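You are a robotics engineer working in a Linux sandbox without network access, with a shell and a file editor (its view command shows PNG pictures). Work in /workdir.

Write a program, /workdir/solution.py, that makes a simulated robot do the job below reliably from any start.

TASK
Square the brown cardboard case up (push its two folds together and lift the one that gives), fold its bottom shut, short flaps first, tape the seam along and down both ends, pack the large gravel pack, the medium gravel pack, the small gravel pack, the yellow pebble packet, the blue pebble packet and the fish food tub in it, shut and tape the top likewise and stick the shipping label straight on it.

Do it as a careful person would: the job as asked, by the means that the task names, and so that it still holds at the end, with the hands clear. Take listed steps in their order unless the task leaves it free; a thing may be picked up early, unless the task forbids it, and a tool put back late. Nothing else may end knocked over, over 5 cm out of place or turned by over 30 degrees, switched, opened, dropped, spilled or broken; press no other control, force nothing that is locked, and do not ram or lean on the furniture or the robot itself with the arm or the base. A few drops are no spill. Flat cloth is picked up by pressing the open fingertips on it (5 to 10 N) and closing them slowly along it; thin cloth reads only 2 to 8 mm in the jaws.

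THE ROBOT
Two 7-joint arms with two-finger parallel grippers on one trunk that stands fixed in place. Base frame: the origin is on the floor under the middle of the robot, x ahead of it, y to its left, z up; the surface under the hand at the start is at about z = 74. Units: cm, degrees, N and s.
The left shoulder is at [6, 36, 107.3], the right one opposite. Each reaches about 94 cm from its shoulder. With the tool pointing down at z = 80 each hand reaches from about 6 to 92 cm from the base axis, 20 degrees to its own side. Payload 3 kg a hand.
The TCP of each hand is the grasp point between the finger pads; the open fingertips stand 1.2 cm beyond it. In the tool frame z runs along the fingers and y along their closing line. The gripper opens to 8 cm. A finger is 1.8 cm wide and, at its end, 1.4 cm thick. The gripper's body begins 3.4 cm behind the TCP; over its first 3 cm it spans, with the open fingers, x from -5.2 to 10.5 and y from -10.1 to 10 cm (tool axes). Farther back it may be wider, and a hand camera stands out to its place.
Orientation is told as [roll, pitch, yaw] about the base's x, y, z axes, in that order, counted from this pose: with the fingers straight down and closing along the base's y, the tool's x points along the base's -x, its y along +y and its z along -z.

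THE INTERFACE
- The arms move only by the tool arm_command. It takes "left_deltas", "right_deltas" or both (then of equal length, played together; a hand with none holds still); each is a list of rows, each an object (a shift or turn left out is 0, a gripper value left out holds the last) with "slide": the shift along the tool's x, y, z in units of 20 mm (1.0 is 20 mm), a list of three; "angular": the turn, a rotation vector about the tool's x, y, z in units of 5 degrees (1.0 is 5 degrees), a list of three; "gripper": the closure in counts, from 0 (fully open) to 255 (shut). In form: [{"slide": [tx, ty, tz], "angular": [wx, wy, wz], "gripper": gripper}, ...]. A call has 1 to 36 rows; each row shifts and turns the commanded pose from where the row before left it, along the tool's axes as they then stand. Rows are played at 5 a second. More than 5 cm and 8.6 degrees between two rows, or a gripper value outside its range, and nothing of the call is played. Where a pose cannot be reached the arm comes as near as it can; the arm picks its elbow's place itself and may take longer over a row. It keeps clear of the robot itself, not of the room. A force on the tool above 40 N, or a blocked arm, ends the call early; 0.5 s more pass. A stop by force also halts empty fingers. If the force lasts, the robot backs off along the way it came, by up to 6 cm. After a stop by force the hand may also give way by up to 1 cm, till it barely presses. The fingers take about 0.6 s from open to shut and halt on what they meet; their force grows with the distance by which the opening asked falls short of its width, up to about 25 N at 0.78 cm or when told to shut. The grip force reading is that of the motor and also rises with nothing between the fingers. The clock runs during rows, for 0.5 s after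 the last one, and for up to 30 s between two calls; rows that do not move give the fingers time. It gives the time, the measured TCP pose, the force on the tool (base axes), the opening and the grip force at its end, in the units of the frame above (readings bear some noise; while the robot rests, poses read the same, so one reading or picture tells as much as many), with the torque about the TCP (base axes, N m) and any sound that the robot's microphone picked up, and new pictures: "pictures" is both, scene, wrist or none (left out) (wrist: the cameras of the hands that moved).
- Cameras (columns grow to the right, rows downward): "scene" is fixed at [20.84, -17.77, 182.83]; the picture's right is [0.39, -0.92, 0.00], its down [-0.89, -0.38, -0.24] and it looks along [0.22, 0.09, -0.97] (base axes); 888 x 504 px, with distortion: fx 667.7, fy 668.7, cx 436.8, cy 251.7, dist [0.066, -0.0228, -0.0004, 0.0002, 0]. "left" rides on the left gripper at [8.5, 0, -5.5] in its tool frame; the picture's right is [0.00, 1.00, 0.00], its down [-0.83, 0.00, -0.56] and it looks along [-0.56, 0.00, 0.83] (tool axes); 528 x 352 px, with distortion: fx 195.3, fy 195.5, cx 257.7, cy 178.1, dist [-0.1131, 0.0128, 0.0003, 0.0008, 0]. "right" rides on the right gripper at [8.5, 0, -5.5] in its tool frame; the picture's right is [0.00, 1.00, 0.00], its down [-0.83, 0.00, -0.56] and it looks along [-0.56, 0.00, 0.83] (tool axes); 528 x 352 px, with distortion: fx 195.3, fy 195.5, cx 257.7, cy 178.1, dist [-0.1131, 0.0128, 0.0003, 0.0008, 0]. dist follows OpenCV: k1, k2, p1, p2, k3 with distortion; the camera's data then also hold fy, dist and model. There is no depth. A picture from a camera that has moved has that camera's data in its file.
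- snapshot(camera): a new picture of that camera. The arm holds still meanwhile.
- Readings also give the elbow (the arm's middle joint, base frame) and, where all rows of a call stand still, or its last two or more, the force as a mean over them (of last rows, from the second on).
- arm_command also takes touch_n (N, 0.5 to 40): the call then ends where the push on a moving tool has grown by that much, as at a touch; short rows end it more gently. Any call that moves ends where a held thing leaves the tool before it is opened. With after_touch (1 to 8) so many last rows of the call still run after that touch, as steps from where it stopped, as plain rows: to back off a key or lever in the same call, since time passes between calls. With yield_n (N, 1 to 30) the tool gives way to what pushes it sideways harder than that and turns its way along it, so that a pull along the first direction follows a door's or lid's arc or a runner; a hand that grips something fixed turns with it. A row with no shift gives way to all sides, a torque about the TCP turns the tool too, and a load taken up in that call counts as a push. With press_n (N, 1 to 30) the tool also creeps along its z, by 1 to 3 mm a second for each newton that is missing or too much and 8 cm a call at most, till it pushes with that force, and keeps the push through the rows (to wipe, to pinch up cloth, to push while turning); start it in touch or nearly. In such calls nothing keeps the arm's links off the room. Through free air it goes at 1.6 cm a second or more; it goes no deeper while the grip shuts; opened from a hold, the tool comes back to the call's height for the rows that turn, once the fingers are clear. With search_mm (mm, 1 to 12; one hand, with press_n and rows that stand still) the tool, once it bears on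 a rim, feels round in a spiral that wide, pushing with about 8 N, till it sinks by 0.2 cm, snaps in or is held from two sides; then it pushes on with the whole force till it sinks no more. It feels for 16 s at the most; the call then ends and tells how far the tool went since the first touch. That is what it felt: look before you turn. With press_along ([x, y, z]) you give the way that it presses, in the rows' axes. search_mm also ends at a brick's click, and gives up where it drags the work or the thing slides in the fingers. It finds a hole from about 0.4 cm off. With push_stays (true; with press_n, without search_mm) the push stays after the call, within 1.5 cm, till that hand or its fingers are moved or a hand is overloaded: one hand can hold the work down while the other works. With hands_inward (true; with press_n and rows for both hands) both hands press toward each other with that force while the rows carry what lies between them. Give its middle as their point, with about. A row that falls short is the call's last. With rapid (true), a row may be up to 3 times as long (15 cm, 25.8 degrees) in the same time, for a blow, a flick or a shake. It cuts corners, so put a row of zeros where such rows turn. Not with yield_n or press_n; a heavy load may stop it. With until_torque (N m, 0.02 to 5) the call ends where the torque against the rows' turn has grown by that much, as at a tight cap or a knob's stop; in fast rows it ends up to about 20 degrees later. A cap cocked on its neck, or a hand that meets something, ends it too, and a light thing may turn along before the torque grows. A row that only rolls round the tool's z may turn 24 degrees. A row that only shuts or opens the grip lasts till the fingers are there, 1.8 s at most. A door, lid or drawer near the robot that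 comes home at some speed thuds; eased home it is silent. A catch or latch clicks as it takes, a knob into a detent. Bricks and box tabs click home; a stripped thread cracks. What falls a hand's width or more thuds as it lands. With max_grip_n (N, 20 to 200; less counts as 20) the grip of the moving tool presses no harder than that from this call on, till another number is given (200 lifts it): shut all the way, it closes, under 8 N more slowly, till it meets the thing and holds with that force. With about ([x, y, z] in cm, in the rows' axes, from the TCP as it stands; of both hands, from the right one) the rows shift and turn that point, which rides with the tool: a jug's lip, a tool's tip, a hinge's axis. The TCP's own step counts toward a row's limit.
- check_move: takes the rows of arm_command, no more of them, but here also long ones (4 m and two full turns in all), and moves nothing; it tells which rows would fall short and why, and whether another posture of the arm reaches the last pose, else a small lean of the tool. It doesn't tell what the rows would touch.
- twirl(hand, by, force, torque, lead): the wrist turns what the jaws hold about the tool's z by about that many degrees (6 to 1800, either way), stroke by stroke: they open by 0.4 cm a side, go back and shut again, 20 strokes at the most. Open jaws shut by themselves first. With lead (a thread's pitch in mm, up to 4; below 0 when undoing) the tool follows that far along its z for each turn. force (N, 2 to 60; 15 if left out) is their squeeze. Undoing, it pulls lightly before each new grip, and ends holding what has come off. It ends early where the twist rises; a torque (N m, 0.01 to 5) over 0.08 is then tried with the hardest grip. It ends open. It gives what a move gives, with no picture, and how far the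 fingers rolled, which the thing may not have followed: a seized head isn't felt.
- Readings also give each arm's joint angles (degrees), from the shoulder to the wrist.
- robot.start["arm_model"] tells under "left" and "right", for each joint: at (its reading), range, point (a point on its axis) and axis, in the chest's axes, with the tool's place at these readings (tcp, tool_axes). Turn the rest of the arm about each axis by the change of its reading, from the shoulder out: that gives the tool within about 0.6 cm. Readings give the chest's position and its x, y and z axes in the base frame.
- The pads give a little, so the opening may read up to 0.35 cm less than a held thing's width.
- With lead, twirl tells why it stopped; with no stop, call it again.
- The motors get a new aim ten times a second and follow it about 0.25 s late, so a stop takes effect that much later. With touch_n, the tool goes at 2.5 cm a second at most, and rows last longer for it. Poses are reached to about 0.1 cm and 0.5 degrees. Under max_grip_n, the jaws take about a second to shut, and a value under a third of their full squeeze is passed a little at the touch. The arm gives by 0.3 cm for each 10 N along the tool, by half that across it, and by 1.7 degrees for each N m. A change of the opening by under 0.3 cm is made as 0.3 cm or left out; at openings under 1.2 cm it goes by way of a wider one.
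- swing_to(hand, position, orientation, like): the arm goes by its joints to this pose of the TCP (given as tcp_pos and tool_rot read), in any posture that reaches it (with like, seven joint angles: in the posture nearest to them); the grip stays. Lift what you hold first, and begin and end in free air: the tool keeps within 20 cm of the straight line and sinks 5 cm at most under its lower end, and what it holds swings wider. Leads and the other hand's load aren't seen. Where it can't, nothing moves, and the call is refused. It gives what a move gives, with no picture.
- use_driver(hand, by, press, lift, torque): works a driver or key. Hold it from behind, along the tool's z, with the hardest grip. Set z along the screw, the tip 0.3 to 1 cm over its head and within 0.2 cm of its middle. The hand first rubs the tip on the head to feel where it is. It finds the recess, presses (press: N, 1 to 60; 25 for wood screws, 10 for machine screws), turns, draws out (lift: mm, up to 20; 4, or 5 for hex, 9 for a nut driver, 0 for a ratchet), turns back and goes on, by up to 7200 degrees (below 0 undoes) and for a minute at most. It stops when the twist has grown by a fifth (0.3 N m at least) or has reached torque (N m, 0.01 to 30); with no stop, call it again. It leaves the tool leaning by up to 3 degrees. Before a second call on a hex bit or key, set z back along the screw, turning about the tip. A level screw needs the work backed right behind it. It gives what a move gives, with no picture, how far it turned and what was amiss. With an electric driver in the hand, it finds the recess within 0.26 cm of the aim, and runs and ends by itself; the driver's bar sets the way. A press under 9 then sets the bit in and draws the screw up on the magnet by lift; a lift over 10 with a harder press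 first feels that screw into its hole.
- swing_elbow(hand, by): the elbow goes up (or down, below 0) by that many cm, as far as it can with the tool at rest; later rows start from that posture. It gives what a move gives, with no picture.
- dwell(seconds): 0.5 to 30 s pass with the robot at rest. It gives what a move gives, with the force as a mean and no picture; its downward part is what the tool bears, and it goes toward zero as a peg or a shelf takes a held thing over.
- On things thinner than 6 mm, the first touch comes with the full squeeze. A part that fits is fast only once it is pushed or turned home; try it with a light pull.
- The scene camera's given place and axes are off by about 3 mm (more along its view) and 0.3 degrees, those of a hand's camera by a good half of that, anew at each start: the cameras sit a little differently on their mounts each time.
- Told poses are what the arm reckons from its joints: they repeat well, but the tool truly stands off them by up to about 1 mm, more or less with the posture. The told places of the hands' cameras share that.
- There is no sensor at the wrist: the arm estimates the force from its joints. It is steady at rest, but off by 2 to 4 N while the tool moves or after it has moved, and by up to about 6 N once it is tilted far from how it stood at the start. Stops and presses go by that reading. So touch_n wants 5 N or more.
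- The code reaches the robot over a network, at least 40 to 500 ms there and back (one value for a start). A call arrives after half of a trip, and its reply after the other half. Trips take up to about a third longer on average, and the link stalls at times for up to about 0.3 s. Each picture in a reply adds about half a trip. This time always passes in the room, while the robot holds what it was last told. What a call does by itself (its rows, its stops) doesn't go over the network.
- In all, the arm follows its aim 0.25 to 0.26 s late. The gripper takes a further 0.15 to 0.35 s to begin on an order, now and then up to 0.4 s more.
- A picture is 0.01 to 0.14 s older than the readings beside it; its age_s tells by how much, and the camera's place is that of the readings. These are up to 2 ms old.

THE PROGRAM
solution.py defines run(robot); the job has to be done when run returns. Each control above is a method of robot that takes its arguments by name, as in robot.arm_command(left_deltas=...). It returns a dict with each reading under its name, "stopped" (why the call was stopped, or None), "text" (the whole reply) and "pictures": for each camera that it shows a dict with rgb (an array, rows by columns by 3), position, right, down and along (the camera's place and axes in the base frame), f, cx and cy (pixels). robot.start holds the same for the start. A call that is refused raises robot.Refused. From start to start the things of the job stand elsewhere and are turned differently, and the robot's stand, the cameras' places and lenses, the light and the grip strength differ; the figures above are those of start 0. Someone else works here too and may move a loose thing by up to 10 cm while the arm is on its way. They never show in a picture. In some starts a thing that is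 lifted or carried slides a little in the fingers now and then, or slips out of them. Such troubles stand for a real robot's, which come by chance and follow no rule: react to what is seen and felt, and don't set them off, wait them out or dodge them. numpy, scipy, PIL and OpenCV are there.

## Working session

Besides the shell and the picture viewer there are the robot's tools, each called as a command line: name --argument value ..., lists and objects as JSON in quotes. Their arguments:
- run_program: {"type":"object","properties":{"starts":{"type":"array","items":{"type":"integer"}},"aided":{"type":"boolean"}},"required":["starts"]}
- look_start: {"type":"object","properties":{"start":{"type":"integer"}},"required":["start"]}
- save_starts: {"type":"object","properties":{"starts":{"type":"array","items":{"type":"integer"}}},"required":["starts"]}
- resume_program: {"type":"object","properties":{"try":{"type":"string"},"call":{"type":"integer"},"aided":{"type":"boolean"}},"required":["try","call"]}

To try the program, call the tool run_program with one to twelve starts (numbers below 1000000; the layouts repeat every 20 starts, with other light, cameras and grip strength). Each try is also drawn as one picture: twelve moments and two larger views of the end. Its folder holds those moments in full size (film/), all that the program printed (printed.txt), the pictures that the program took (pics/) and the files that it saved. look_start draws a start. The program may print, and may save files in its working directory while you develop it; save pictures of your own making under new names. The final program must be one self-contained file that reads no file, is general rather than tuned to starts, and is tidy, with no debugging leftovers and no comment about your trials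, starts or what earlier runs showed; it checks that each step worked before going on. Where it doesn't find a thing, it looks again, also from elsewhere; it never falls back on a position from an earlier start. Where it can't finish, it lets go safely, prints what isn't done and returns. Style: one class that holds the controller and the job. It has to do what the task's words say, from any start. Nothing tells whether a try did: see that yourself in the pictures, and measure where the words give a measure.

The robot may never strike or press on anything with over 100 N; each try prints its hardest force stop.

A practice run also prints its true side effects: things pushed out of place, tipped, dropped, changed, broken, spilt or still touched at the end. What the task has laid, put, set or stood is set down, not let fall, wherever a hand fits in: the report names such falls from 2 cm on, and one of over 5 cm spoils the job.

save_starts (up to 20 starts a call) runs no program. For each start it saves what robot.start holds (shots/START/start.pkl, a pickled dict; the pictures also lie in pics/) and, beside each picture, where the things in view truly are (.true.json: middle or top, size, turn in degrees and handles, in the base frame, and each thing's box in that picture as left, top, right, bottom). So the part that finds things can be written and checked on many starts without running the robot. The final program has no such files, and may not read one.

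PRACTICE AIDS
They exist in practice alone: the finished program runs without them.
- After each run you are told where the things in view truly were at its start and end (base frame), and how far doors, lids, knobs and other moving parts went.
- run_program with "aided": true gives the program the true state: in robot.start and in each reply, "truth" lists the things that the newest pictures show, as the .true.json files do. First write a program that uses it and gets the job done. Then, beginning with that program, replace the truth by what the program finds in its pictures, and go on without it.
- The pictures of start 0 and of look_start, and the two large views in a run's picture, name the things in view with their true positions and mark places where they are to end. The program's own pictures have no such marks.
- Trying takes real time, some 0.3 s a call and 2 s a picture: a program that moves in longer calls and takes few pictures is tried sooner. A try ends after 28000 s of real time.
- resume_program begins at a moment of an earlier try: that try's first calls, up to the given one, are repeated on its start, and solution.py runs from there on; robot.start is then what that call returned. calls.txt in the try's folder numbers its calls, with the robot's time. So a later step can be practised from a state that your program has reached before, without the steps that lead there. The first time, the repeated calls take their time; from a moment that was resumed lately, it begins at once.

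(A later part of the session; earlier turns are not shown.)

```bash
cd /workdir; cat src/h_pack.py src/j_job.py src/dev.py src/xall.py
```

```text
    # ---- packing ----

    @staticmethod
    def on_goods(name, site, above=0.0):
        """The grasp of one of the goods: by its sides, near its top and clear of the tray's rim."""
        size, _, pitch = GOODS[name][:3]
        site = site[0], site[1], wrap(site[2] - 70, 180) + 70 if size[0] > size[1] else 45
        z = max(TRAY_FLOOR + size[2] - 0.5, 2.7 + 0.9 * sin(pitch))
        return tool_at(site, (0, 0, z + above), ry(-pitch) @ rz(180) @ DOWN)

    def find_goods(self, name):
        """Bring the open hand over one of the goods, looking again from there and, if it is gone, all round."""
        case = placed(self.site, case_shape(**self.case))
        rest = list(GOODS)[list(GOODS).index(name):]
        lookouts = [(self.edge + 16, y) for y in (18, 0, -16)]
        for _ in range(8):
            before = self.goods.get(name)
            if before is not None:
                self.go('left', self.on_goods(name, before, 22), self.on_goods(name, before, 14), grip=OPEN, step=3)
            elif lookouts:
                self.rise('left', TABLE + 34)
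                self.go('left', (vec(*lookouts.pop(0), TABLE + 34), ry(-15) @ rz(180) @ DOWN), grip=OPEN)
            else:
                break
            site = self.spot_goods(self.look('left')[0], rest, case).get(name)
            if site is None:
                self.goods.pop(name, None)
                continue
            self.goods[name] = site
            if before is not None and np.linalg.norm(site[:2] - before[:2]) < 2.5:
                return
        raise Trouble('the %s was not found' % name)

    def pick(self, name):
        site, (size, colour) = self.goods[name], GOODS[name][:2]
        if self.go('left', self.on_goods(name, site, 4), grip=closure(size[1] + 1.8), step=1, touch_n=12):
            raise Trouble('the hand came down on something')
        view, = self.look('left')
        weights, shape = np.float32(np.where(view['seen'], colour(view['tone']), np.nan)), goods_shape(size)
        found, quality = climb(lambda p: contrast(view, weights, placed(p, shape)[0]), site, (0.5, 0.5, 6), (4, 4))
        self.same_place(name, site, found, quality > 0.12)
        if self.go('left', self.on_goods(name, site), step=0.5, touch_n=10):
            raise Trouble('the fingers came down on something')
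        if not size[2] - 0.6 < self.grip('left', SHUT) < size[1] + 0.4:
            raise Trouble('the %s is not in the fingers' % name)
        self.held = name
        self.go('left', self.on_goods(name, site, 3), step=1)
        self.go('left', self.on_goods(name, site, 20), step=3)

    def place(self, name):
        """Set the held thing down in the case. To reach the ends the hand tilts its fingers outward."""
        size, _, pitch, roll, spot = GOODS[name]

        def inside(z):
            return tool_at(self.site, (spot[0], spot[1], z), rx(roll) @ ry(-pitch) @ rz(180) @ DOWN)

        self.go('left', inside(25), step=3, turn=6)
        self.go('left', inside(spot[2] + 4), step=2.5)
        self.go('left', inside(spot[2]), step=0.4, touch_n=12)
        self.held = None
        self.grip('left', closure(size[1] + 0.9))
        p, rot = self.aim['left']
        self.go('left', (p - 2.5 * rot[:, 2], rot), step=0.8)
        self.go('left', inside(25), step=3)

    def let_go_left(self):
        """Open the left hand. If it holds one of the goods, set that back first."""
        if self.held and 2 < self.width('left') < GOODS[self.held][0][1] + 0.4:
            site = self.goods[self.held]
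            self.rise('left', TABLE + 25)
            self.go('left', self.on_goods(self.held, site, 20), self.on_goods(self.held, site, 4), step=3)
            self.go('left', self.on_goods(self.held, site), step=0.4, touch_n=12)
        self.held = None
        self.back_out('left')

    def pack(self, name):
        def once():
            self.find_goods(name)
            self.pick(name)
            self.place(name)

        self.retry(once, 5, self.let_go_left)
        del self.goods[name]

    # ---- the job ----

    def tray_edge(self):
        """How far to the right the tray may reach."""
        return min(placed(site, goods_shape(GOODS[name][0]))[0][:, 1].min() for name, site in self.goods.items()) - 2.2

    def bench_place(self):
        """Where both hands reach all of the case, clear of the tray and the label feeder."""
        x = np.clip(self.edge + 19, 46, 52.8)
        return x, min(-21, self.tray_edge() - 25, self.label[1] + 24 if self.label[0] < x + 22 else 0), 0

    def do_square(self):
        def once():
            self.find_flat()
            gap = self.tray_edge() - max(world(self.site, (x, 0, 0))[1] for x in (-6, 6))
            if gap < 2.5:
                self.drag_flat(self.site, 3.5 - gap)
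                self.find_flat()
            goal = np.clip(self.edge + 19.5, 43, 55), min(self.site[1] - 10, -14), 0
            self.square_up(self.site, goal)
            self.site = goal[0], goal[1] - 12, 0

        self.survey()
        self.bench = self.bench_place()
        self.retry(once, 4, lambda: self.back_out('left', 'right'))
        self.find_case(turns=1)

    def turn_to(self, turns):
        while self.case['turns'] != turns:
            now = self.case['turns']
            spot, slant, tilt = {1: ((0, 4), 55, 30 + 15 * ramp(self.site[0], 43, 50)),
                                 2: ((-4, 1), 55, 45), 3: ((-3.5, 5.2), 48, 45)}[now]
            self.roll(self.site, MIDDLE[now], self.bench, MIDDLE[(now + 1) % 4], spot, slant, tilt)
            self.site = self.bench
            self.find_case(turns=(now + 1) % 4)

    def do_bottom(self):
        top = MIDDLE[2] + 5.15
        self.turn_to(2)
        self.fold_short_flaps(self.site, top)
        self.fold_long_flaps(self.site, top)
        self.shift('left', -3, 25, 6)
        self.find_case(bottom=(90, 53))
        self.seal(top, lambda: self.hold_seam(top), {'bottom': (90, 90)})

    def do_pack(self):
        self.turn_to(0)
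        self.flare_flaps(self.site, HEIGHT)
        self.shift('left', -3, 25, 6)
        self.find_case(top=(-57, -57))
        self.swing('right', moved(self.HOME['right'], -4, -14, 0))
        self.swing('left', (vec(self.edge + 18, self.site[1] + 38, 105), rz(180) @ DOWN), [-10, 10, 0, 120, 0, 60, -150])
        for name in GOODS:
            self.pack(name)
        self.find_case()

    def do_top(self):
        self.seal(HEIGHT, lambda: self.shut_top(self.site, HEIGHT), {'top': (90, 90)})

    def do_label(self):
        def take():
            self.find_label()
            self.swing('right', self.at_label(self.label, -4, 15), [-34, 26, 35, 123, 40, -13, 38])
            self.take_label(self.label)
            return self.lay_label()

        self.hover('left', self.site[0], self.site[1] + 24, 27)
        site = self.retry(take, 3, lambda: self.back_out('right'))
        self.home('left')
        self.press_label(site)
        self.check_label()

    def stand_clear(self):
        """Put down what the hands hold and take them away."""
        for step in (self.let_go_right, self.let_go_left, lambda: self.home('left'), lambda: self.home('right')):
            with contextlib.suppress(Trouble):
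                step()

    def work(self):
        steps = [('squaring the case', self.do_square), ('shutting and taping the bottom', self.do_bottom),
                 ('packing the goods', self.do_pack), ('shutting and taping the top', self.do_top),
                 ('sticking on the label', self.do_label)]
        try:
            while steps:
                steps[0][1]()
                steps.pop(0)
            print('The case is packed, taped and labelled.')
        except Trouble as trouble:
            print('Stopped, as %s. Not done: %s.' % (trouble, ', '.join(name for name, _ in steps)))
        self.stand_clear()

import sys, pickle, os, builtins
_log = open('log.txt', 'w')
def print(*a): builtins.print(*a, file=_log, flush=True)
np.set_printoptions(precision=2, suppress=True, linewidth=200)
def short(n):
    for a, b in (('brown cardboard case ', ''), ('brown cardboard ', ''), (' flap', ''), ('bottom', 'B'), ('top', 'T'), (' wall', 'W'), ('front', 'f'), ('back', 'b'), ('left', 'l'), ('right', 'r'), (' gravel pack', ''), (' pebble packet', ''), ('fish food ', ''), ('blue tape ', ''), ('shipping ', ''), ('order ', ''), (' ', '')): n = n.replace(a, b)
    return n
def f1(v): return '(' + ' '.join('%.1f' % x for x in v) + ')'
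def f0(v): return '(' + ' '.join('%.0f' % (x + 0.0) for x in v).replace('-0', '0') + ')'
class Dev(Packer):
    verbose = False
    fmt = '%s=%.0f'
    show = ()
    def T(self, o=None): return {short(t['name']): t for t in (o or self.reply).get('truth') or []}
    def state(self, T):
        s = ' '.join(self.fmt % (k, t['now']) for k, t in sorted(T.items()) if 'now' in t and abs(t['now']) > 0.6 and not (k == 'bW' and ('lW' in T or 'rW' in T)) and not (k == 'rW' and 'lW' in T))
        if 'gun' in T and 1.5 < self.width('right') < 3:
            p, R = self.pose('right'); s += ' gun' + f1(ry(-21) @ DOWN @ R.T @ (vec(*T['gun']['centre']) - p)) + 't%s' % T['gun'].get('tilt')
        for k in self.show:
            if k in T: s += ' %s%s y%.0f t%s' % (k, f1(T[k].get('centre') or T[k]['top']), T[k].get('yaw', 0), T[k].get('tilt'))
        return s
    def where(self):
        f = sys._getframe(2)
        while f.f_code.co_name in ('go', 'both', 'shift', 'move', 'grip', 'swing', 'wait'): f = f.f_back
        return '%s:%d' % (f.f_code.co_name[:9], f.f_lineno)
    def note(self, hands, extra=''):
        if not self.verbose or self.where() == getattr(self, 'quiet', None): return
        o = self.reply
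        heard = [l for l in o['text'].split('\n') if l.startswith('heard')]
        print(self.where(), *['%s%s F%s' % (h[0].upper(), f1(o[h + '_tcp_pos']), f0(o[h + '_contact_force'])) + (' w%.2f' % o[h + '_width'] if 0.05 < o[h + '_width'] < 7.9 else '') for h in hands], self.state(self.T()), extra, *heard)
    def move(self, ways, *a, **k):
        try: r = super().move(ways, *a, **k)
        except Trouble as e:
            v, self.verbose = self.verbose, True
            self.note(('left', 'right'), 'c%d TROUBLE ' % self.robot.n + str(e)[:150]); self.verbose = v
            print('    q', f0(self.reply['left_joint angles']), f0(self.reply['right_joint angles']), [l[:200] for l in self.reply['text'].split('\n') if l.startswith(('note', 'short', 'the'))])
            raise
        self.note(ways, 'touch' if r else ''); return r
    def grip(self, hand, *a, **k):
        r = super().grip(hand, *a, **k); self.note((hand,)); return r
    nlook = 0
    KEEP = ('table', 'edge', 'site', 'gun', 'label', 'bench', 'gun_place', 'case', 'goods', 'sag', 'shear')
    def save(self): pickle.dump({k: getattr(self, k) for k in self.KEEP}, open('s%04d.pkl' % self.robot.n, 'wb'))
    def restore(self, run, call):
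        import glob
        f = max(f for f in glob.glob('/workdir/runs/%s/s[0-9]*.pkl' % run) if int(f[-8:-4]) <= call)
        self.__dict__.update(pickle.load(open(f, 'rb'))); self.robot.n = call
        for h in ('left', 'right'): self.adopt(h)
    def find_case(self, **k):
        r = super().find_case(**k); self.save(); return r
    def find_gun(self):
        r = super().find_gun(); self.save(); return r
    def pack(self, name):
        self.save(); super().pack(name); self.save()
    def picture(self, hand):
        self.shot = self.robot.snapshot(camera=hand); return self.shot['pictures'][hand]
    def look(self, *hands):
        views = []; self.seenT = {}
        for hand in hands:
            v = super().look(hand)[0]; views.append(v); self.seenT.update(self.T(self.shot)); self.nlook += 1
            f = sys._getframe(1); f = f.f_back.f_back if f.f_code.co_name == 'find' else f.f_back if f.f_code.co_name == 'confirm' else f
            pickle.dump(dict(pic=self.shot['pictures'][hand], pose=self.pose(hand), width=self.width(hand), table=self.table[hand], truth=self.T(self.shot), hand=hand, site=self.site, case=dict(self.case), gun=self.gun, label=self.label, edge=self.edge), open('v%02d_%s_%s.pkl' % (self.nlook, f.f_code.co_name, hand), 'wb'))
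        return views
    def true_site(self, what):
        T = self.seenT
        try:
            if what == 'flat case': return self.true_flat(T)
            if what == 'tape gun': return (*T['gun']['centre'][:2], T['gun']['yaw'])
            if what == 'label': return (*T['label']['centre'][:2], T['label']['yaw'] + 90)
            if what == 'case':
                l, r = vec(*T['lW']['centre']), vec(*T['rW']['centre']); d = l - r
                return (*((l + r) / 2)[:2], math.degrees(math.atan2(-d[0], d[1])))
            t = T[short(what)]; return (*t['centre'][:2], t['yaw'])
        except KeyError: return (np.nan,) * 3
    def err(self, what, site):
        e = vec(*site) - self.true_site(what); e[2] = wrap(e[2], 180); return f1(e)
    def find(self, what, hands, colour, shapes, guess, stand, least=0.45, band=4):
        site, name, views = super().find(what, hands, colour, shapes, guess, stand, least, band)
        print('c%d %s%s %s err%s q%.2f' % (self.robot.n, what, f1(site), name or '', self.err(what, site[:3]), match(weigh(views, colour), shapes[name](site), band)), self.state(self.seenT) if what == 'case' else '')
        return site, name, views
    def same_place(self, what, site, found, seen):
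        q = sys._getframe(1).f_locals['quality']; d = np.linalg.norm(found[:2] - site[:2])
        self.conf = getattr(self, 'conf', '') + ' %s %.1f/%.2f' % (short(what)[:4], d, q)
        if not seen or d > 1.0: print('c%d confirm' % self.robot.n, what, f1(found - site), 'q%.2f' % q, 'err', self.err(what, site))
        Packer.same_place(what, site, found, seen)
    def survey(self):
        super().survey(); self.bench = self.bench_place(); self.save(); l = self.true_site('label')
        print('survey edge %.1f (%.1f)' % (self.edge, l[0] - 37.7), 'flat', self.err('flat case', self.site), 'gun', self.err('tape gun', self.gun), 'label', self.err('label', self.label), *[self.err(n, s) for n, s in self.goods.items()], 'bench', f1(self.bench_place()))
    def find_goods(self, name):
        super().find_goods(name); self.said = '%s err%s' % (short(name), self.err(name, self.goods[name]))
    def place(self, name):
        super().place(name); t = self.T().get(short(name))
        print('c%d' % self.robot.n, self.said, t and 'in%s t%s' % (f1(local(self.site, t['centre'])), t['tilt']))
    def see_label(self, views, e):
        f = super().see_label(views, e); t = self.seenT.get('label'); q = match([(v, w * outline(v, placed(self.site, [block((-8, 8), (e, 12), (HEIGHT,))]))) for v, w in weigh(views, white)], placed(f + vec(0, 0, 90), label_shape(HEIGHT)), 4)
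        print('c%d label seen' % self.robot.n, f1(f - self.label_place()), 'q%.2f' % q, 'true', t and (f1(vec(*t['centre'][:2], t['yaw']) - self.label_place()), t['tilt'])); return f
    def check_gun(self):
        try: super().check_gun()
        except Trouble: print('   slid', self.state(self.seenT)); raise
    def truth(self, name=None, cams=('scene', 'left', 'right')):
        T = {}; ims = []
        for c in cams:
            o = self.robot.snapshot(camera=c); p = o['pictures'][c]; T.update(self.T(o))
            ims.append(cv2.resize(p['rgb'], (620, 352), interpolation=cv2.INTER_AREA) if c == 'scene' else p['rgb'])
            if name: pickle.dump((p, o.get('truth')), open(name + '_' + c + '.pkl', 'wb'))
        if name: cv2.imwrite(name + '.png', np.hstack(ims)[:, :, ::-1])
        print('  truth', name, 't=%.0f' % self.reply['clock'], self.state(T))
        return T
    def true_flat(self, T):
        t = T['inside']; yaw = wrap(t['yaw'] + 90); c = vec(*t['top'][:2], 0) + rz(yaw) @ vec(4.5, 12, 0)
        return c[0], c[1], yaw
class Count:
    def __init__(self, robot): self.r, self.n, self.start, self.Refused = robot, 0, robot.start, robot.Refused
    def __getattr__(self, name):
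        def call(**k):
            self.n += 1; return getattr(self.r, name)(**k)
        return call
def run(robot):
    b = Dev(Count(robot))
    try:
        try: main(b)
        finally: print('confirm', getattr(b, 'conf', ''))
    except Trouble as e:
        import traceback; print('ABORT', e, [f.name + ':%d' % f.lineno for f in traceback.extract_tb(e.__traceback__)[2:-2]]); b.truth('abort')
    except Exception:
        import traceback; print(traceback.format_exc()[-900:])
def camframe(target, eye, up=(0, 0, 1)):
    al = unit(vec(*target) - vec(*eye)); right = unit(np.cross(al, up)); down = np.cross(al, right)
    Ct = np.column_stack([[0, 1, 0], [-0.83, 0, -0.56], [-0.56, 0, 0.83]]); u, _, vt = np.linalg.svd(Ct)
    R = np.column_stack([right, down, al]) @ (u @ vt).T
    return vec(*eye) - R @ vec(8.5, 0, -5.5), R
def mk(site, top):
    def roller(y, z, slope):
        gun = np.column_stack([(0, cos(slope), -sin(slope)), (0, sin(slope), cos(slope)), (1, 0, 0)])
        return tool_at(site, vec(0, y, top + z + 0.25) + gun @ vec(-18.9, 3.35, 0), gun @ ry(-21) @ DOWN)
    return roller
def wallpic(b, hand, site, top, name, side=1):
    p = b.robot.snapshot(camera=hand)['pictures'][hand]
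    A, B = np.meshgrid(np.arange(-9, 9, .05), np.arange(2, -11, -.05))
    X = np.stack([A, np.full_like(A, side * 12.3), B + top], -1) @ rz(site[2]).T + vec(site[0], site[1], TABLE)
    C = np.column_stack([p['right'], p['down'], p['along']]); Y = (X.reshape(-1, 3) - p['position']) @ C
    uv = cv2.projectPoints(Y, np.zeros(3), np.zeros(3), np.array([[p['f'], 0, p['cx']], [0, p['fy'], p['cy']], [0, 0, 1.]]), np.array(p['dist']))[0].reshape(A.shape + (2,)).astype(np.float32)
    im = cv2.remap(p['rgb'], uv[..., 0], uv[..., 1], cv2.INTER_CUBIC)[:, :, ::-1].copy()
    for k in range(0, 11): cv2.line(im, (0, 40 + 20 * k), (12, 40 + 20 * k), (0, 255, 0), 1)
    cv2.imwrite(name + '.png', im)
def walls(b, site, top, name):
    for hand, s in SIDES:
        b.swing(hand, tool_at(site, (0, s * 20, top + 5), rz(-90 * s) @ DOWN)); b.grip(hand, OPEN)
        wallpic(b, hand, site, top, name + hand, s)
def inside(b, *cams):
    T = b.truth(None, cams or ('scene', 'right', 'left'))
    if 'lW' in T and 'rW' in T:
        l, r = vec(*T['lW']['centre']), vec(*T['rW']['centre']); d = l - r
        return (*((l + r) / 2)[:2], math.degrees(math.atan2(-d[0], d[1])))
    t = T['inside']; return (*t['top'][:2], wrap(t['yaw'] + 90))
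def main(b):
    b.do_square(); b.do_bottom(); b.do_pack(); b.truth('packed'); b.do_top(); b.do_label(); b.stand_clear(); b.truth('end')
```

```bash
cd /workdir; cat src/d_square.py src/f_flaps.py src/g_tape.py src/i_label.py
```

```text
    # ---- squaring the case ----

    def drag_flat(self, fold, by):
        """Slide the flat case to its right with the left fingertips."""
        def tips(y, z):
            return tool_at(fold, (0, y, z + TIP), rz(-90) @ DOWN)

        self.go('left', tips(-12, 12), tips(-12, 2.2), grip=OPEN)
        if not self.go('left', tips(-12, -0.3), touch_n=6, step=0.3):
            raise Trouble('the flat case was not felt')
        z = local(fold, self.aim['left'][0])[2] - TIP - 0.25
        self.go('left', tips(-12, z), tips(-12 - by, z), step=0.6)
        self.go('left', tips(-12 - by, z + 1), tips(-12 - by, 12), step=2)

    def square_up(self, fold, goal, hold=16):
        """Push the folds together and lift the right one, while the hands slide the case from
        fold to goal (both are sites of the left fold's middle). Then bend the walls past square,
        so that they spring back to square."""
        def vee(site, y, z, lean=8.0):
            return tool_at(site, (0, y, z), rx(lean) @ DOWN, (0, -4, TIP))

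        def stop(site, y, z=0.2, lean=0.0):
            return tool_at(site, (0, y, z), rx(-lean) @ rz(-90) @ DOWN, (-0.9, 0, TIP))

        def pinch(left, right, z):
            return stop(fold, left), vee(fold, right, z)

        self.both((stop(fold, 0.7, 12), vee(fold, -41.2, 12)), (stop(fold, 0.7, 5), vee(fold, -41.2, 5)), grip=OPEN)
        self.confirm('flat case', ('left', 'right'), card, lambda p: placed(p, FLAT), fold, 0.35)
        if self.both(pinch(0.7, -41.2, 0.32), step=0.5, touch_n=12):
            raise Trouble('the fingers did not get down beside the folds')
        if not self.go('right', vee(fold, -36.5, 0.32), touch_n=8, step=0.3):
            raise Trouble('the folds of the case were not felt')
        left = 0.1
        right = local(fold, self.aim['right'][0] + self.aim['right'][1] @ vec(0, -4, TIP))[1] + 0.4
        self.both(pinch(left, right, 0.32), pinch(left, right, 3), step=0.4)
        for _ in range(12):
            if self.squeeze() > 25:
                break
            left, right = left - 0.2, right + 0.1
            self.both(pinch(left, right, 3), step=0.1)
        preload = right - (left - 24 - 16 * cos(11))

        def site(t):
            rise = min(1.0, (cos(11) - cos(t)) / (cos(11) - cos(70)))
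            early = ramp(t, 14, 42)
            x, y = world(fold, (0, left, 0))[:2]
            return x + (goal[0] - x) * early, y + (goal[1] - y) * rise, fold[2] + (goal[2] - fold[2]) * early

        def at_foot(where, t):
            lean = 22 * ramp(t, 42, 70)
            return stop(where, 0, 0.2 + 0.25 * ramp(t, 25, 45) + 1.8 * sin(lean), lean)

        def on_wall(t, off=0.0):
            z = 3 + 0.7 * ramp(t, 45, 90)
            return stop(goal, off - (z - 0.5) / tan(t), z + off, 39 * ramp(t, 45, 90))

        def lifter(t, press=0.0, where=goal):
            lean = 8 + 7 * ramp(t, 15, 40)
            depth = 0.55 + (8 * sin(lean) - 0.8) * ramp(t, 10, 40)
            y = -24 - 16 * cos(t) + preload * (1 - ramp(t, 11, 34)) - 0.15 * ramp(t, 60, 80)
            y += depth * (tan(lean) * ramp(t, 11, 20) if t < 90 - lean else cos(t) / sin(t))
            return vee(where, y, 0.3 + 16 * sin(t) - depth - press, lean)

        for angles in ((14, 17, 20), (23, 26, 29, 32, 35, 38, 42), (46, 50, 55, 60), (65, 70)):
            self.both(*[(at_foot(site(t), t), lifter(t, 0, site(t))) for t in angles], step=0.5, turn=2)
        self.wait(2)
        # Let the walls back down and set the left fingers higher, where they can follow the wall.
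        self.both(*[(at_foot(goal, t), lifter(t)) for t in (65, 60, 55, 50, 45, 40)], step=0.7, turn=3)
        self.go('left', stop(goal, 0.8, 1.5), stop(goal, 0.5, 4), on_wall(40, 0.7), on_wall(40), step=0.7)
        for angles in ((45, 50, 55, 60), (65, 70, 75), (80, 85, 89)):
            self.both(*[(on_wall(t), lifter(t)) for t in angles], step=0.5, turn=2)
        # The right hand now presses the case to the table, so that the left one can leave.
        self.go('right', lifter(90, 0.7), step=0.2)
        self.go('left', moved(on_wall(89), 0, 0.6, 0), step=0.15)
        self.go('left', moved(on_wall(89), 0, 3, 0.5), stop(goal, 7, 9, 39), stop(goal, 16, 24), step=2)
        for angles in ((95, 100), (105, 110, 115, 120), (125, 129, 133)):
            self.go('right', *[lifter(t, 0.8 - 0.75 * ramp(t, 92, 112)) for t in angles], step=0.7)
        self.wait(hold)
        self.go('right', *[lifter(t, -0.4) for t in (125, 120, 115, 110, 105, 100, 95, 90, 85)], step=0.7)
        self.go('right', moved(self.aim['right'], 0, -1, 1.5), moved(self.aim['right'], 0, -3, 8), step=1.5)

    # ---- turning the case over ----

    def roll(self, start, low, goal, high, spot, slant=55, tilt=45):
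        """Pinch the case between both hands by its end walls and give it a quarter turn about
        its length, top away from the robot. low and high are the heights of the walls' middle
        before and after, and spot is where the fingers bear, (x, z) from that middle."""
        def hands(site, height, turned, gap):
            middle = vec(0, 0, height) + ry(turned) @ vec(spot[0], 0, spot[1])
            return [tool_at(site, middle + vec(0, s * (HALF_LENGTH + gap), 0),
                            ry(turned - tilt) @ rx(-s * slant) @ DOWN, (0, -1.3 * s, TIP)) for _, s in SIDES]

        self.both(hands(start, low + 14, 0, 5), hands(start, low + 2, 0, 2.5), hands(start, low, 0, 1.2), grip=SHUT)
        if not self.both(hands(start, low, 0, -1.5), touch_n=6, step=0.2):
            raise Trouble('the ends of the case were not felt')
        (left, _), (right, _) = hands(start, low, 0, 0)
        gap = (np.linalg.norm(self.aim['left'][0] - self.aim['right'][0]) - np.linalg.norm(left - right)) / 2 - 0.6
        self.both(hands(start, low, 0, gap), step=0.2)
        aloft = 16.8
        self.both(hands(start, low + 2, 0, gap), hands(start, aloft, 0, gap), hands(goal, aloft, 0, gap), step=1.5, turn=4)
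        self.both(*[hands(goal, aloft, a, gap) for a in range(6, 91, 6)])
        self.both(hands(goal, high + 0.7, 90, gap), step=1.5)
        self.both(hands(goal, high - 0.2, 90, gap), step=0.3)
        self.both(hands(goal, high, 90, 0.7), step=0.3)
        self.both(hands(goal, high + 2, 90, 2), hands(goal, high + 16, 90, 6), step=3)

    # ---- folding the flaps ----

    def fold_short_flaps(self, site, top, most=155, hold=20):
        """Bend both short flaps far into the case, so that they spring back to about level."""
        def hands(angle, reach, away=0.0):
            return [tool_at(site, (0, s * (12 - reach * sin(angle) + 0.15 * cos(angle) + away),
                                   top - 0.45 + reach * cos(angle) + 0.15 * sin(angle)),
                            rx(-s * 15) @ DOWN, (0, -s * (5.4 - 1.4 * ramp(angle, 80, 100)), TIP))
                    for _, s in SIDES]

        self.both(hands(0, 14, 3), hands(0, 5.5, 2.5), grip=OPEN)
        for angles in (range(0, 61, 10), (70, 80, 90), (100, 110, 120, 130), (138, (138 + most) / 2, most)):
            self.both(*[hands(a, 5.5 - 2 * ramp(a, 20, 90)) for a in angles], step=0.7)
        self.wait(hold)
        self.both(*[hands(a, 3.5) for a in (130, 110, 90, 70)], step=0.7)
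        self.both([moved(self.aim[hand], 0, 3 * s, 12) for hand, s in SIDES], step=2)

    def reach_across(self, poses):
        """Get ready for the left hand at the near flap and the right at the far one, elbow out of the way."""
        self.go('left', moved(poses[0], 0, 22, 4), grip=OPEN)
        self.swing('right', moved(poses[1], 0, -12, 0), [-62, 60, 100, 98, -53, 102, -140])

    def fold_long_flaps(self, site, top, hold=8):
        """Lay both long flaps down, the near one with the left hand and the far one with the right."""
        def hands(angle, reach, away=0.0):
            lean = 10 + 25 * ramp(angle, 0, 60)
            return [tool_at(site, (-s * (8.15 - reach * sin(angle) + 0.15 * cos(angle) + away), 4 * s,
                                   top - 0.15 + reach * cos(angle) + 0.15 * sin(angle)),
                            ry(-s * lean) @ rz(90 - 90 * s) @ DOWN, (1.8 * ramp(angle, 50, 60) - 0.9, 0, TIP))
                    for _, s in SIDES]

        self.reach_across(hands(0, 16, 3))
        self.both(hands(0, 16, 3), hands(0, 6, 2), grip=OPEN)
        for angles in ((0, 10, 20), (30, 40, 50, 60), (70, 80, 85, 90, 93)):
            self.both(*[hands(a, 6 - 1.5 * ramp(a, 20, 90)) for a in angles], step=0.7)
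        self.wait(hold)
        self.both(*[hands(a, 4.5) for a in (75, 60, 45, 30)], step=0.7)
        self.both([moved(self.aim[hand], -2.5 * s, 0, 8) for hand, s in SIDES], step=2)


    def flare_flaps(self, site, top, most=100, hold=6):
        """Bend all four top flaps outward, so that a hand can work in the case."""
        def short(angle, reach, back=0.0):
            return [tool_at(site, (0, s * (11.85 + reach * sin(angle) - back),
                                   top - 0.45 + reach * cos(angle) + 0.15 * sin(angle)),
                            rx(-s * 10) @ DOWN, (0, -s * 4, TIP)) for _, s in SIDES]

        def long(angle, reach, back=0.0):
            return [tool_at(site, (-s * (8 + reach * sin(angle) - back), 4 * s,
                                   top - 0.15 + reach * cos(angle) + 0.15 * sin(angle)),
                            ry(-s * (20 - 20 * ramp(angle, 20, 70))) @ rz(90 - 90 * s) @ DOWN, (0.9, 0, TIP))
                    for _, s in SIDES]

        for hands in (short, long):
            if hands is long:
                self.reach_across(hands(0, 14, 1.5))
            self.both(hands(0, 14, 1.5), hands(0, 6, 1.5), grip=OPEN, step=2)
            for angles in ((0, 15, 30), (45, 60, 75), (90, most)):
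                self.both(*[hands(a, 6 - 1.5 * ramp(a, 20, 90)) for a in angles], step=0.7)
            self.wait(hold)
            self.both(*[hands(a, 4.5) for a in (85, 70, 55, 40)], step=0.7)
            self.both([moved(self.aim[hand], 0, 0, 10) for hand, _ in SIDES], step=2)

    def shut_top(self, site, top):
        """Shut the top of the full case. The short flaps cannot be creased flat over the goods, so
        one hand or the other always holds them down. It ends with the left hand on both long flaps."""
        def arc(hinge, level, angle, reach):
            """Where a fingertip bears on a flap from outside: distance from the middle, and height."""
            if angle < 0:
                return hinge + 0.15 - 8 * sin(angle), level + 8 * cos(angle) - 2
            reach = 6 + (reach - 6) * ramp(angle, 20, 90)
            return hinge - reach * sin(angle) + 0.15 * cos(angle), level + reach * cos(angle) + 0.15 * sin(angle)

        def right_short(angle):
            y, z = arc(12, top - 0.45, angle, 3.5)
            return tool_at(site, (6.3, -y, z), rx(20) @ rz(180) @ DOWN, (0, 1.4 * ramp(angle, 80, 100) - 5.4, TIP))

        def left_short(angle):
            y, z = arc(12, top - 0.45, angle, 8)
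            return tool_at(site, (-5.5, y, z), DOWN, (0, 4, TIP))

        def far(angle):
            x, z = arc(8.15, top - 0.15, angle, 4.5)
            return tool_at(site, (x, -7.5, z), ry(10 + 25 * ramp(angle, 0, 60)) @ rz(180) @ DOWN,
                           (1.8 * ramp(angle, 50, 60) - 0.9, 0, TIP))

        def near(angle):
            x, z = arc(8.15, top - 0.15, angle, 4.15)
            return tool_at(site, (-x, 8, z), rx(-20) @ rz(-90) @ DOWN, (0.9, -4, TIP))

        def sweep(hand, pose, outward, last):
            start = pose(-66)
            wide = start[0] + rz(site[2]) @ vec(*outward, 0), start[1]
            self.go(hand, moved(wide, 0, 0, 10), wide, step=2)
            for angles in ((-66, -55, -45, -30, -15), (0, 15, 30, 45, 60), (70, 80, 85, last)):
                self.go(hand, *[pose(a) for a in angles], step=0.7)

        self.swing('right', moved(right_short(-66), 0, 0, 20), [-62, 60, 100, 98, -53, 102, -140])
        self.grip('right', OPEN)
        sweep('right', right_short, (0, -1), 100)
        self.go('left', moved(left_short(-66), 0, 0, 20), grip=OPEN)
        sweep('left', left_short, (0, 1), 90)
        self.shift('left', 0, 0, -1.5, step=0.5)
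        self.go('right', moved(right_short(90), 0, -1, 2), moved(right_short(90), 0, -10, 14), step=2)
        self.go('right', moved(far(-66), 0, -12, 12), grip=SHUT)
        self.shift('left', 0, 0, 0.9, step=0.5)
        sweep('right', far, (1, 0), 91)
        self.go('left', moved(left_short(90), 0, 0, 5), moved(left_short(90), -8, 16, 14), step=2)
        self.swing('left', moved(near(-66), 0, 6, 12), [-45, 15, 0, 100, 0, 60, 45])
        sweep('left', near, (-1, 0), 90)
        self.shift('left', 0, 0, -0.5, step=0.2)
        self.go('right', moved(far(90), 1, 0, 3), moved(far(90), 3, -14, 14), step=2)

    # ---- taping ----

    @staticmethod
    def on_handle(gun, back=0.0, up=0.0):
        """The grasp of the lying tape gun, slanted so that the handle's end bears on the hand."""
        return tool_at(gun, (-3.2, -1.7, 2.9 + up), ry(-21) @ DOWN, (0, 0, back))

    def topple_gun(self, stance):
        """Tip the tape gun over by its roll: onto its right side, unless that takes it far from its place."""
        roll = stance[0]
        along = local(self.gun, gun_at(self.gun, stance)[0][1].mean(axis=0))[0]
        way = sin(roll) if sin(roll) * local(self.gun, (*self.gun_place[:2], TABLE))[1] > -8 else -sin(roll)

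        def tips(across, z):
            return tool_at(self.gun, (along, across * way, z), rz(90 * way) @ DOWN, (-0.9, 0, TIP))

        self.swing('right', tips(-6, 20))
        self.go('right', tips(-6, 7.3), tips(-3.6, 7.3), grip=SHUT, step=1.5)
        self.go('right', tips(2.6, 10.8), step=0.5)
        self.go('right', tips(2.6, 20), step=2)

    def relay_gun(self, roll):
        """Lift the tape gun by the end of its handle until it hangs, and lay it in its place, right side up."""
        def hand(site, roll, rise, lean=0.0, lift=0.0):
            return tool_at(site, (15 - 28 * cos(rise), -1.7 * cos(roll), 2.9 + 27 * sin(rise) + lift),
                           ry(-lean) @ rz(roll) @ DOWN)

        gun, place = self.gun, self.gun_place
        self.swing('right', hand(gun, roll, 0, lift=12))
        self.go('right', hand(gun, roll, 0, lift=4), grip=closure(6))
        self.go('right', hand(gun, roll, 0), step=0.5, touch_n=12)
        self.grip('right', SHUT)
        if not self.holds_gun():
            raise Trouble('the tape gun is not in the fingers')
        self.go('right', *[hand(gun, roll, rise) for rise in (15, 30, 45, 60)], hand(gun, roll, 60, lift=7), step=2)
        over = hand(place, 0, 60, lift=9)[0]
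        yaws = np.linspace(wrap(gun[2] + roll + 25) - 25, place[2], 4)
        self.go('right', *[(over, rz(yaw) @ DOWN) for yaw in yaws], hand(place, 0, 70, 45, 6), step=2, turn=6)
        self.go('right', *[hand(place, 0, rise, 0.65 * rise) for rise in (70, 60, 45, 30, 15, 5)], step=1.5)
        self.go('right', hand(place, 0, 0, lift=-0.3), step=0.5, touch_n=10)
        self.grip('right', closure(5))
        self.go('right', hand(place, 0, 0, lift=14), step=2)
        self.gun = place

    def ready_gun(self):
        """Find the tape gun and see to it that it lies as it should."""
        for _ in range(4):
            stance = self.find_gun()
            roll = stance[0]
            self.gun_place = self.gun_place or tuple(self.gun)
            if abs(roll) == 90:
                self.topple_gun(stance)
            elif roll or abs(wrap(self.gun[2] - self.gun_place[2])) > 45:
                self.relay_gun(roll)
            else:
                return
        raise Trouble('the tape gun does not lie as it should')

    def take_gun(self):
        gun = self.gun
        self.swing('right', self.on_handle(gun, 12, 14), [-35, 0, 0, 125, 0, 55, -45])
        self.go('right', self.on_handle(gun, 12), self.on_handle(gun, 4), grip=OPEN)
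        self.confirm('tape gun', ('right',), vivid, lambda p: placed(p, GUN), gun, 0.14)
        if self.go('right', self.on_handle(gun), step=0.5, touch_n=12):
            raise Trouble('the fingers met the tape gun too early')
        self.grip('right', SHUT)
        if not self.holds_gun():
            raise Trouble('the tape gun is not in the fingers')
        self.go('right', self.on_handle(gun, up=3), step=0.7)
        self.go('right', self.on_handle(gun, up=24), step=2)

    def check_gun(self):
        sag = gun_sag(self.look('right')[0], self.pose('right'))
        if sag is None or abs(sag) > 1.3:
            raise Trouble('the tape gun does not sit right in the fingers')
        self.sag, self.unloaded = sag, self.force('right')

    def return_gun(self):
        place = self.gun_place
        self.go('right', self.on_handle(place, up=24), self.on_handle(place, up=10), step=2, turn=5)
        sag = gun_sag(self.look('right')[0], self.pose('right'))
        self.go('right', self.on_handle(place, up=2 + (8 if sag is None else max(sag, 0))), step=1)
        self.go('right', self.on_handle(place, up=-0.3), step=0.4, touch_n=8)
        self.grip('right', closure(4))
        self.go('right', self.on_handle(place, 6), step=1.5, grip=OPEN)
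        self.go('right', self.on_handle(place, 12, 14))
        self.gun = place

    def on_seam(self, z):
        """The left hand with one finger over each long flap."""
        return tool_at(self.site, (0, 8, z), rx(-20) @ rz(-90) @ DOWN, (0.9, 0, TIP))

    def over_seam(self, top):
        self.swing('left', self.on_seam(top + 14), [-45, 15, 0, 100, 0, 60, 45])

    def hold_seam(self, top):
        self.over_seam(top)
        self.go('left', self.on_seam(top + 7), grip=OPEN)
        self.go('left', self.on_seam(top + 0.1), step=0.7)
        self.go('left', self.on_seam(top - 0.5), step=0.2)

    def roller(self, top, y, z, slope):
        """The right hand with the gun's roller at y along the seam and z over it, the handle at this slope."""
        gun = np.column_stack([(0, cos(slope), -sin(slope)), (0, sin(slope), cos(slope)), (1, 0, 0)])
        return tool_at(self.site, vec(0, y, top + z + 0.25) + gun @ vec(-17.3, 3.35, self.sag - 0.7), gun @ ry(-21) @ DOWN)

    def bear_on(self, pose, first, last, step):
        """Go on from pose(first) in small steps until the tape is heard to take or the roller bears hard.
        Returns where that was, or first if neither happened."""
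        before = self.rips
        for value in np.arange(first, last, step):
            self.go('right', pose(value), step=0.4, turn=2)
            if self.rips > before or np.linalg.norm(self.force('right') - self.unloaded) > 11:
                return value
        return first

    def tack(self, top):
        """Join the long flaps with a short piece of tape, so that the left hand can let go of them."""
        roller = functools.partial(self.roller, top)
        self.go('right', roller(-16, 6, 55), step=3, turn=6)
        self.check_gun()
        self.go('right', roller(-2, 6, 55), roller(-2, 2.5, 55), step=2)
        before = self.rips
        z = self.bear_on(lambda z: roller(-2, z, 55), 1.1, -0.3, -0.2)
        for y in (-6, -10):
            z = self.bear_on(lambda z: roller(y, z, 55), z - 0.1, -0.5, -0.2)
        self.go('right', roller(-10, 11, 55), step=1)
        self.go('right', roller(-14, 7, 55), step=2)
        if self.rips < before + 3:
            raise Trouble('the tape did not take')
        self.shift('left', 0, 0, 8, step=2)

    def run_tape(self, top):
        """Run a strip up the left end, along the seam and down the right end, while the left hand steadies the case."""
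        roller, end = functools.partial(self.roller, top), HALF_LENGTH

        def steady(x, z):
            return tool_at(self.site, (x, 8, top + z), rz(-30) @ ry(-55) @ DOWN, (0.9, 0, TIP))

        def corner(angle, radius, slope):
            return roller(end - 0.3 + radius * cos(angle), radius * sin(angle) - 0.3, slope)

        self.go('right', roller(-14, 7, 55), step=3, turn=6)
        self.check_gun()
        self.go('left', steady(-6.3, 8), steady(-6.3, 1), step=2, grip=SHUT)
        self.go('left', steady(-6.3, -0.9), step=0.2)
        self.go('right', roller(10, 6, 70), roller(15, 2, 82), roller(15, -5, 83), step=2, turn=5)
        y = self.bear_on(lambda y: roller(y, -5, 83), end, end - 1, -0.4)
        y = self.bear_on(lambda y: roller(y, -3, 79), y, end - 1, -0.4)
        self.go('right', roller(y, -1, 68), step=0.4, turn=2)
        self.go('right', corner(0, 0.7, 62), corner(30, 1, 58), corner(60, 1, 55), corner(90, 0.9, 55), step=0.3, turn=3)
        z = 0.7
        for y in (7, 3, -1, -5, -9):
            z = self.bear_on(lambda z: roller(y, z, 50), z, -0.3, -0.2)
        self.go('right', roller(-12, z, 50), step=1)
        # The left hand moves into the line of the push that is to come.
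        self.go('left', steady(-6.3, 1.2), steady(-0.5, 1.2), step=0.7)
        self.go('left', steady(-0.5, -0.8), step=0.2)
        self.go('right', roller(-end - 1, 1, 40), roller(-end - 2, 0, 25), roller(-end - 2, -1, 12), step=0.7, turn=5)
        y = -end - 1.4
        for z in (-1.3, -3.4, -5.5):
            y = self.bear_on(lambda y: roller(y, z, 12), y, 0.3 - end, 0.15)
        self.go('right', roller(-end - 3, -5, 20), roller(-17, 3, 45), roller(-17, 8, 55), step=1)
        self.go('left', steady(-0.5, 10), step=2)

    def holds_gun(self):
        return 1.7 < self.width('right') < 2.7

    def use_gun(self, top, works):
        """Do the works with the tape gun and lay it back. If it shifts in the fingers or leaves them, take it anew."""
        def use():
            self.take_gun()
            while works:
                works[0](top)
                works.pop(0)
            self.return_gun()

        def recover():
            if self.tack in works:
                self.shift('left', 0, 0, 1, step=0.3)
                self.adopt('left')
                self.go('left', self.on_seam(top - 0.5), step=0.2)
            else:
                self.rise('left', TABLE + top + 10)
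            self.let_go_right()
            self.ready_gun()

        self.ready_gun()
        self.retry(use, 7, recover)

    def let_go_right(self):
        if self.holds_gun():
            self.rise('right', self.ALOFT)
            self.return_gun()
        else:
            self.back_out('right')

    def seal(self, top, shut, state):
        """Tape the end that is up. shut() closes its flaps and leaves the left hand on them."""
        bare = 2 * HALF_LENGTH
        for _ in range(3):
            if bare > HALF_LENGTH:
                shut()
                self.use_gun(top, [self.tack, self.run_tape])
            else:
                self.over_seam(top)
                self.use_gun(top, [self.run_tape])
            bare, legs = tape_lengths(self.find_case(**state), self.site, top)
            print('Tape: %.1f cm of the seam are bare, and it runs %.1f and %.1f cm down the ends.' % (bare, *legs))
            if bare <= 1.5 and min(legs) >= 5:
                return
        raise Trouble('the tape does not cover the seam and both ends')

    # ---- labelling ----

    @staticmethod
    def at_label(label, along, up):
        """The slanted hand, placed from the free end of the label on its feeder."""
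        return tool_at(label, (along - LABEL[0] / 2, 0, FEEDER_TOP + up), ry(-45) @ rz(-90) @ DOWN)

    def take_label(self, label):
        """Pinch the end of the label that overhangs its feeder, and peel the label off."""
        def pinch(along, up):
            return self.at_label(label, along, up)

        self.go('right', pinch(-3, 1.9), grip=closure(4))
        self.confirm('label', ('right',), dark, feeder_at, label, 0.1)
        if self.go('right', pinch(1.5, 1.9), step=0.5, touch_n=12):
            raise Trouble('the fingers met the label feeder')
        self.grip('right', SHUT)
        self.go('right', pinch(1.9, 3), pinch(2.5, 5), pinch(2.5, 9), step=0.3)
        self.go('right', pinch(-4, 14), step=1.5)

    def label_place(self):
        """Where the label belongs: on the near half of the top, along the seam."""
        return vec(*world(self.site, (-4.15, 0, 0))[:2], self.site[2])

    def see_label(self, views, right_end):
        """The site of the label on the case's top, of which the part left of right_end is searched."""
        top = placed(self.site, [block((-8, 8), (right_end, 12), (HEIGHT,))])
        evidence = [(view, weights * outline(view, top)) for view, weights in weigh(views, white)]
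        found, quality = fit(evidence, lambda p: placed(p + vec(0, 0, 90), label_shape(HEIGHT)),
                             self.label_place(), (1, 1, 4), (3, 3, 4))
        if quality < 0.25:
            raise Trouble('the label is not seen on the case')
        return found

    @staticmethod
    def laying(site, y, z, slope, finger=None):
        """The right hand at a slope over the label's site, placed by its TCP or by a fingertip."""
        point = (0, 0, 0) if finger is None else (0, finger, TIP)
        return tool_at(site, (0, y, HEIGHT + z), rx(90 - slope) @ DOWN, point)

    def lay_label(self):
        """Lay the held label's free end on the case, where it does not stick yet, and correct the hand
        until the label lies straight. Returns the site that the hand then goes by."""
        goal = site = self.label_place()
        for attempt in range(3):
            lay = functools.partial(self.laying, site)
            self.go('right', lay(-1.5, 14, 45), lay(-1.5, 9, 45), step=2.5)
            self.go('right', lay(-1.5, 7, 45), lay(-2.1, 6, 48), lay(-2.7, 4.5, 53), lay(-3.1, 3.5, 60), step=0.5, turn=3)
            found = self.see_label(self.look('left'), -0.5)
            if attempt == 2 or np.all(abs(found - goal) < (0.7, 1.5, 3)):
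                return site
            self.go('right', lay(-3.1, 10, 60), step=1)
            site = vec(*world(goal, local(found, (*site[:2], TABLE)))[:2], site[2] + goal[2] - found[2])

    def press_label(self, site):
        """Pin the label down with one finger while the other one, which sticks to it, draws away. Then press it on all over."""
        lay = functools.partial(self.laying, site)

        def dab(y, z):
            return tool_at(self.label_place(), (0, y, HEIGHT + z + TIP), rz(90) @ DOWN)

        self.go('right', lay(-3.1, 2, 60), step=0.1, touch_n=6)
        z = self.aim['right'][0][2] - TABLE - HEIGHT
        for opening in (1.5, 3, 4.4):
            self.go('right', lay(-3.1, z + opening / 6, 60), grip=closure(opening))
        self.go('right', lay(-4.5, 1, 75, -2.2), lay(-4.5, 0.8, 90, -2.2), step=0.5, turn=4)
        self.go('right', lay(-4.5, -0.3, 90, -2.2), step=0.2)
        self.grip('right', closure(7.4))
        self.go('right', lay(-4.5, 0.6, 90, -2.2), lay(-4.5, 5, 90, -2.2), step=0.7)
        self.go('right', dab(4, 5), grip=closure(2.5), step=2)
        for y in (4, 2, 0, -2, -4):
            self.go('right', dab(y, 1), step=1)
            self.go('right', dab(y, -0.3), step=0.25)
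            self.go('right', dab(y, 1), step=0.5)
        self.go('right', dab(-4, 14))

    def check_label(self):
        skew = abs(self.see_label(self.find_case(), -12)[2] - self.site[2])
        print('Label: it lies %.0f degrees off the line of the seam.' % skew)
        if skew > 8:
            raise Trouble('the label is not straight')
```

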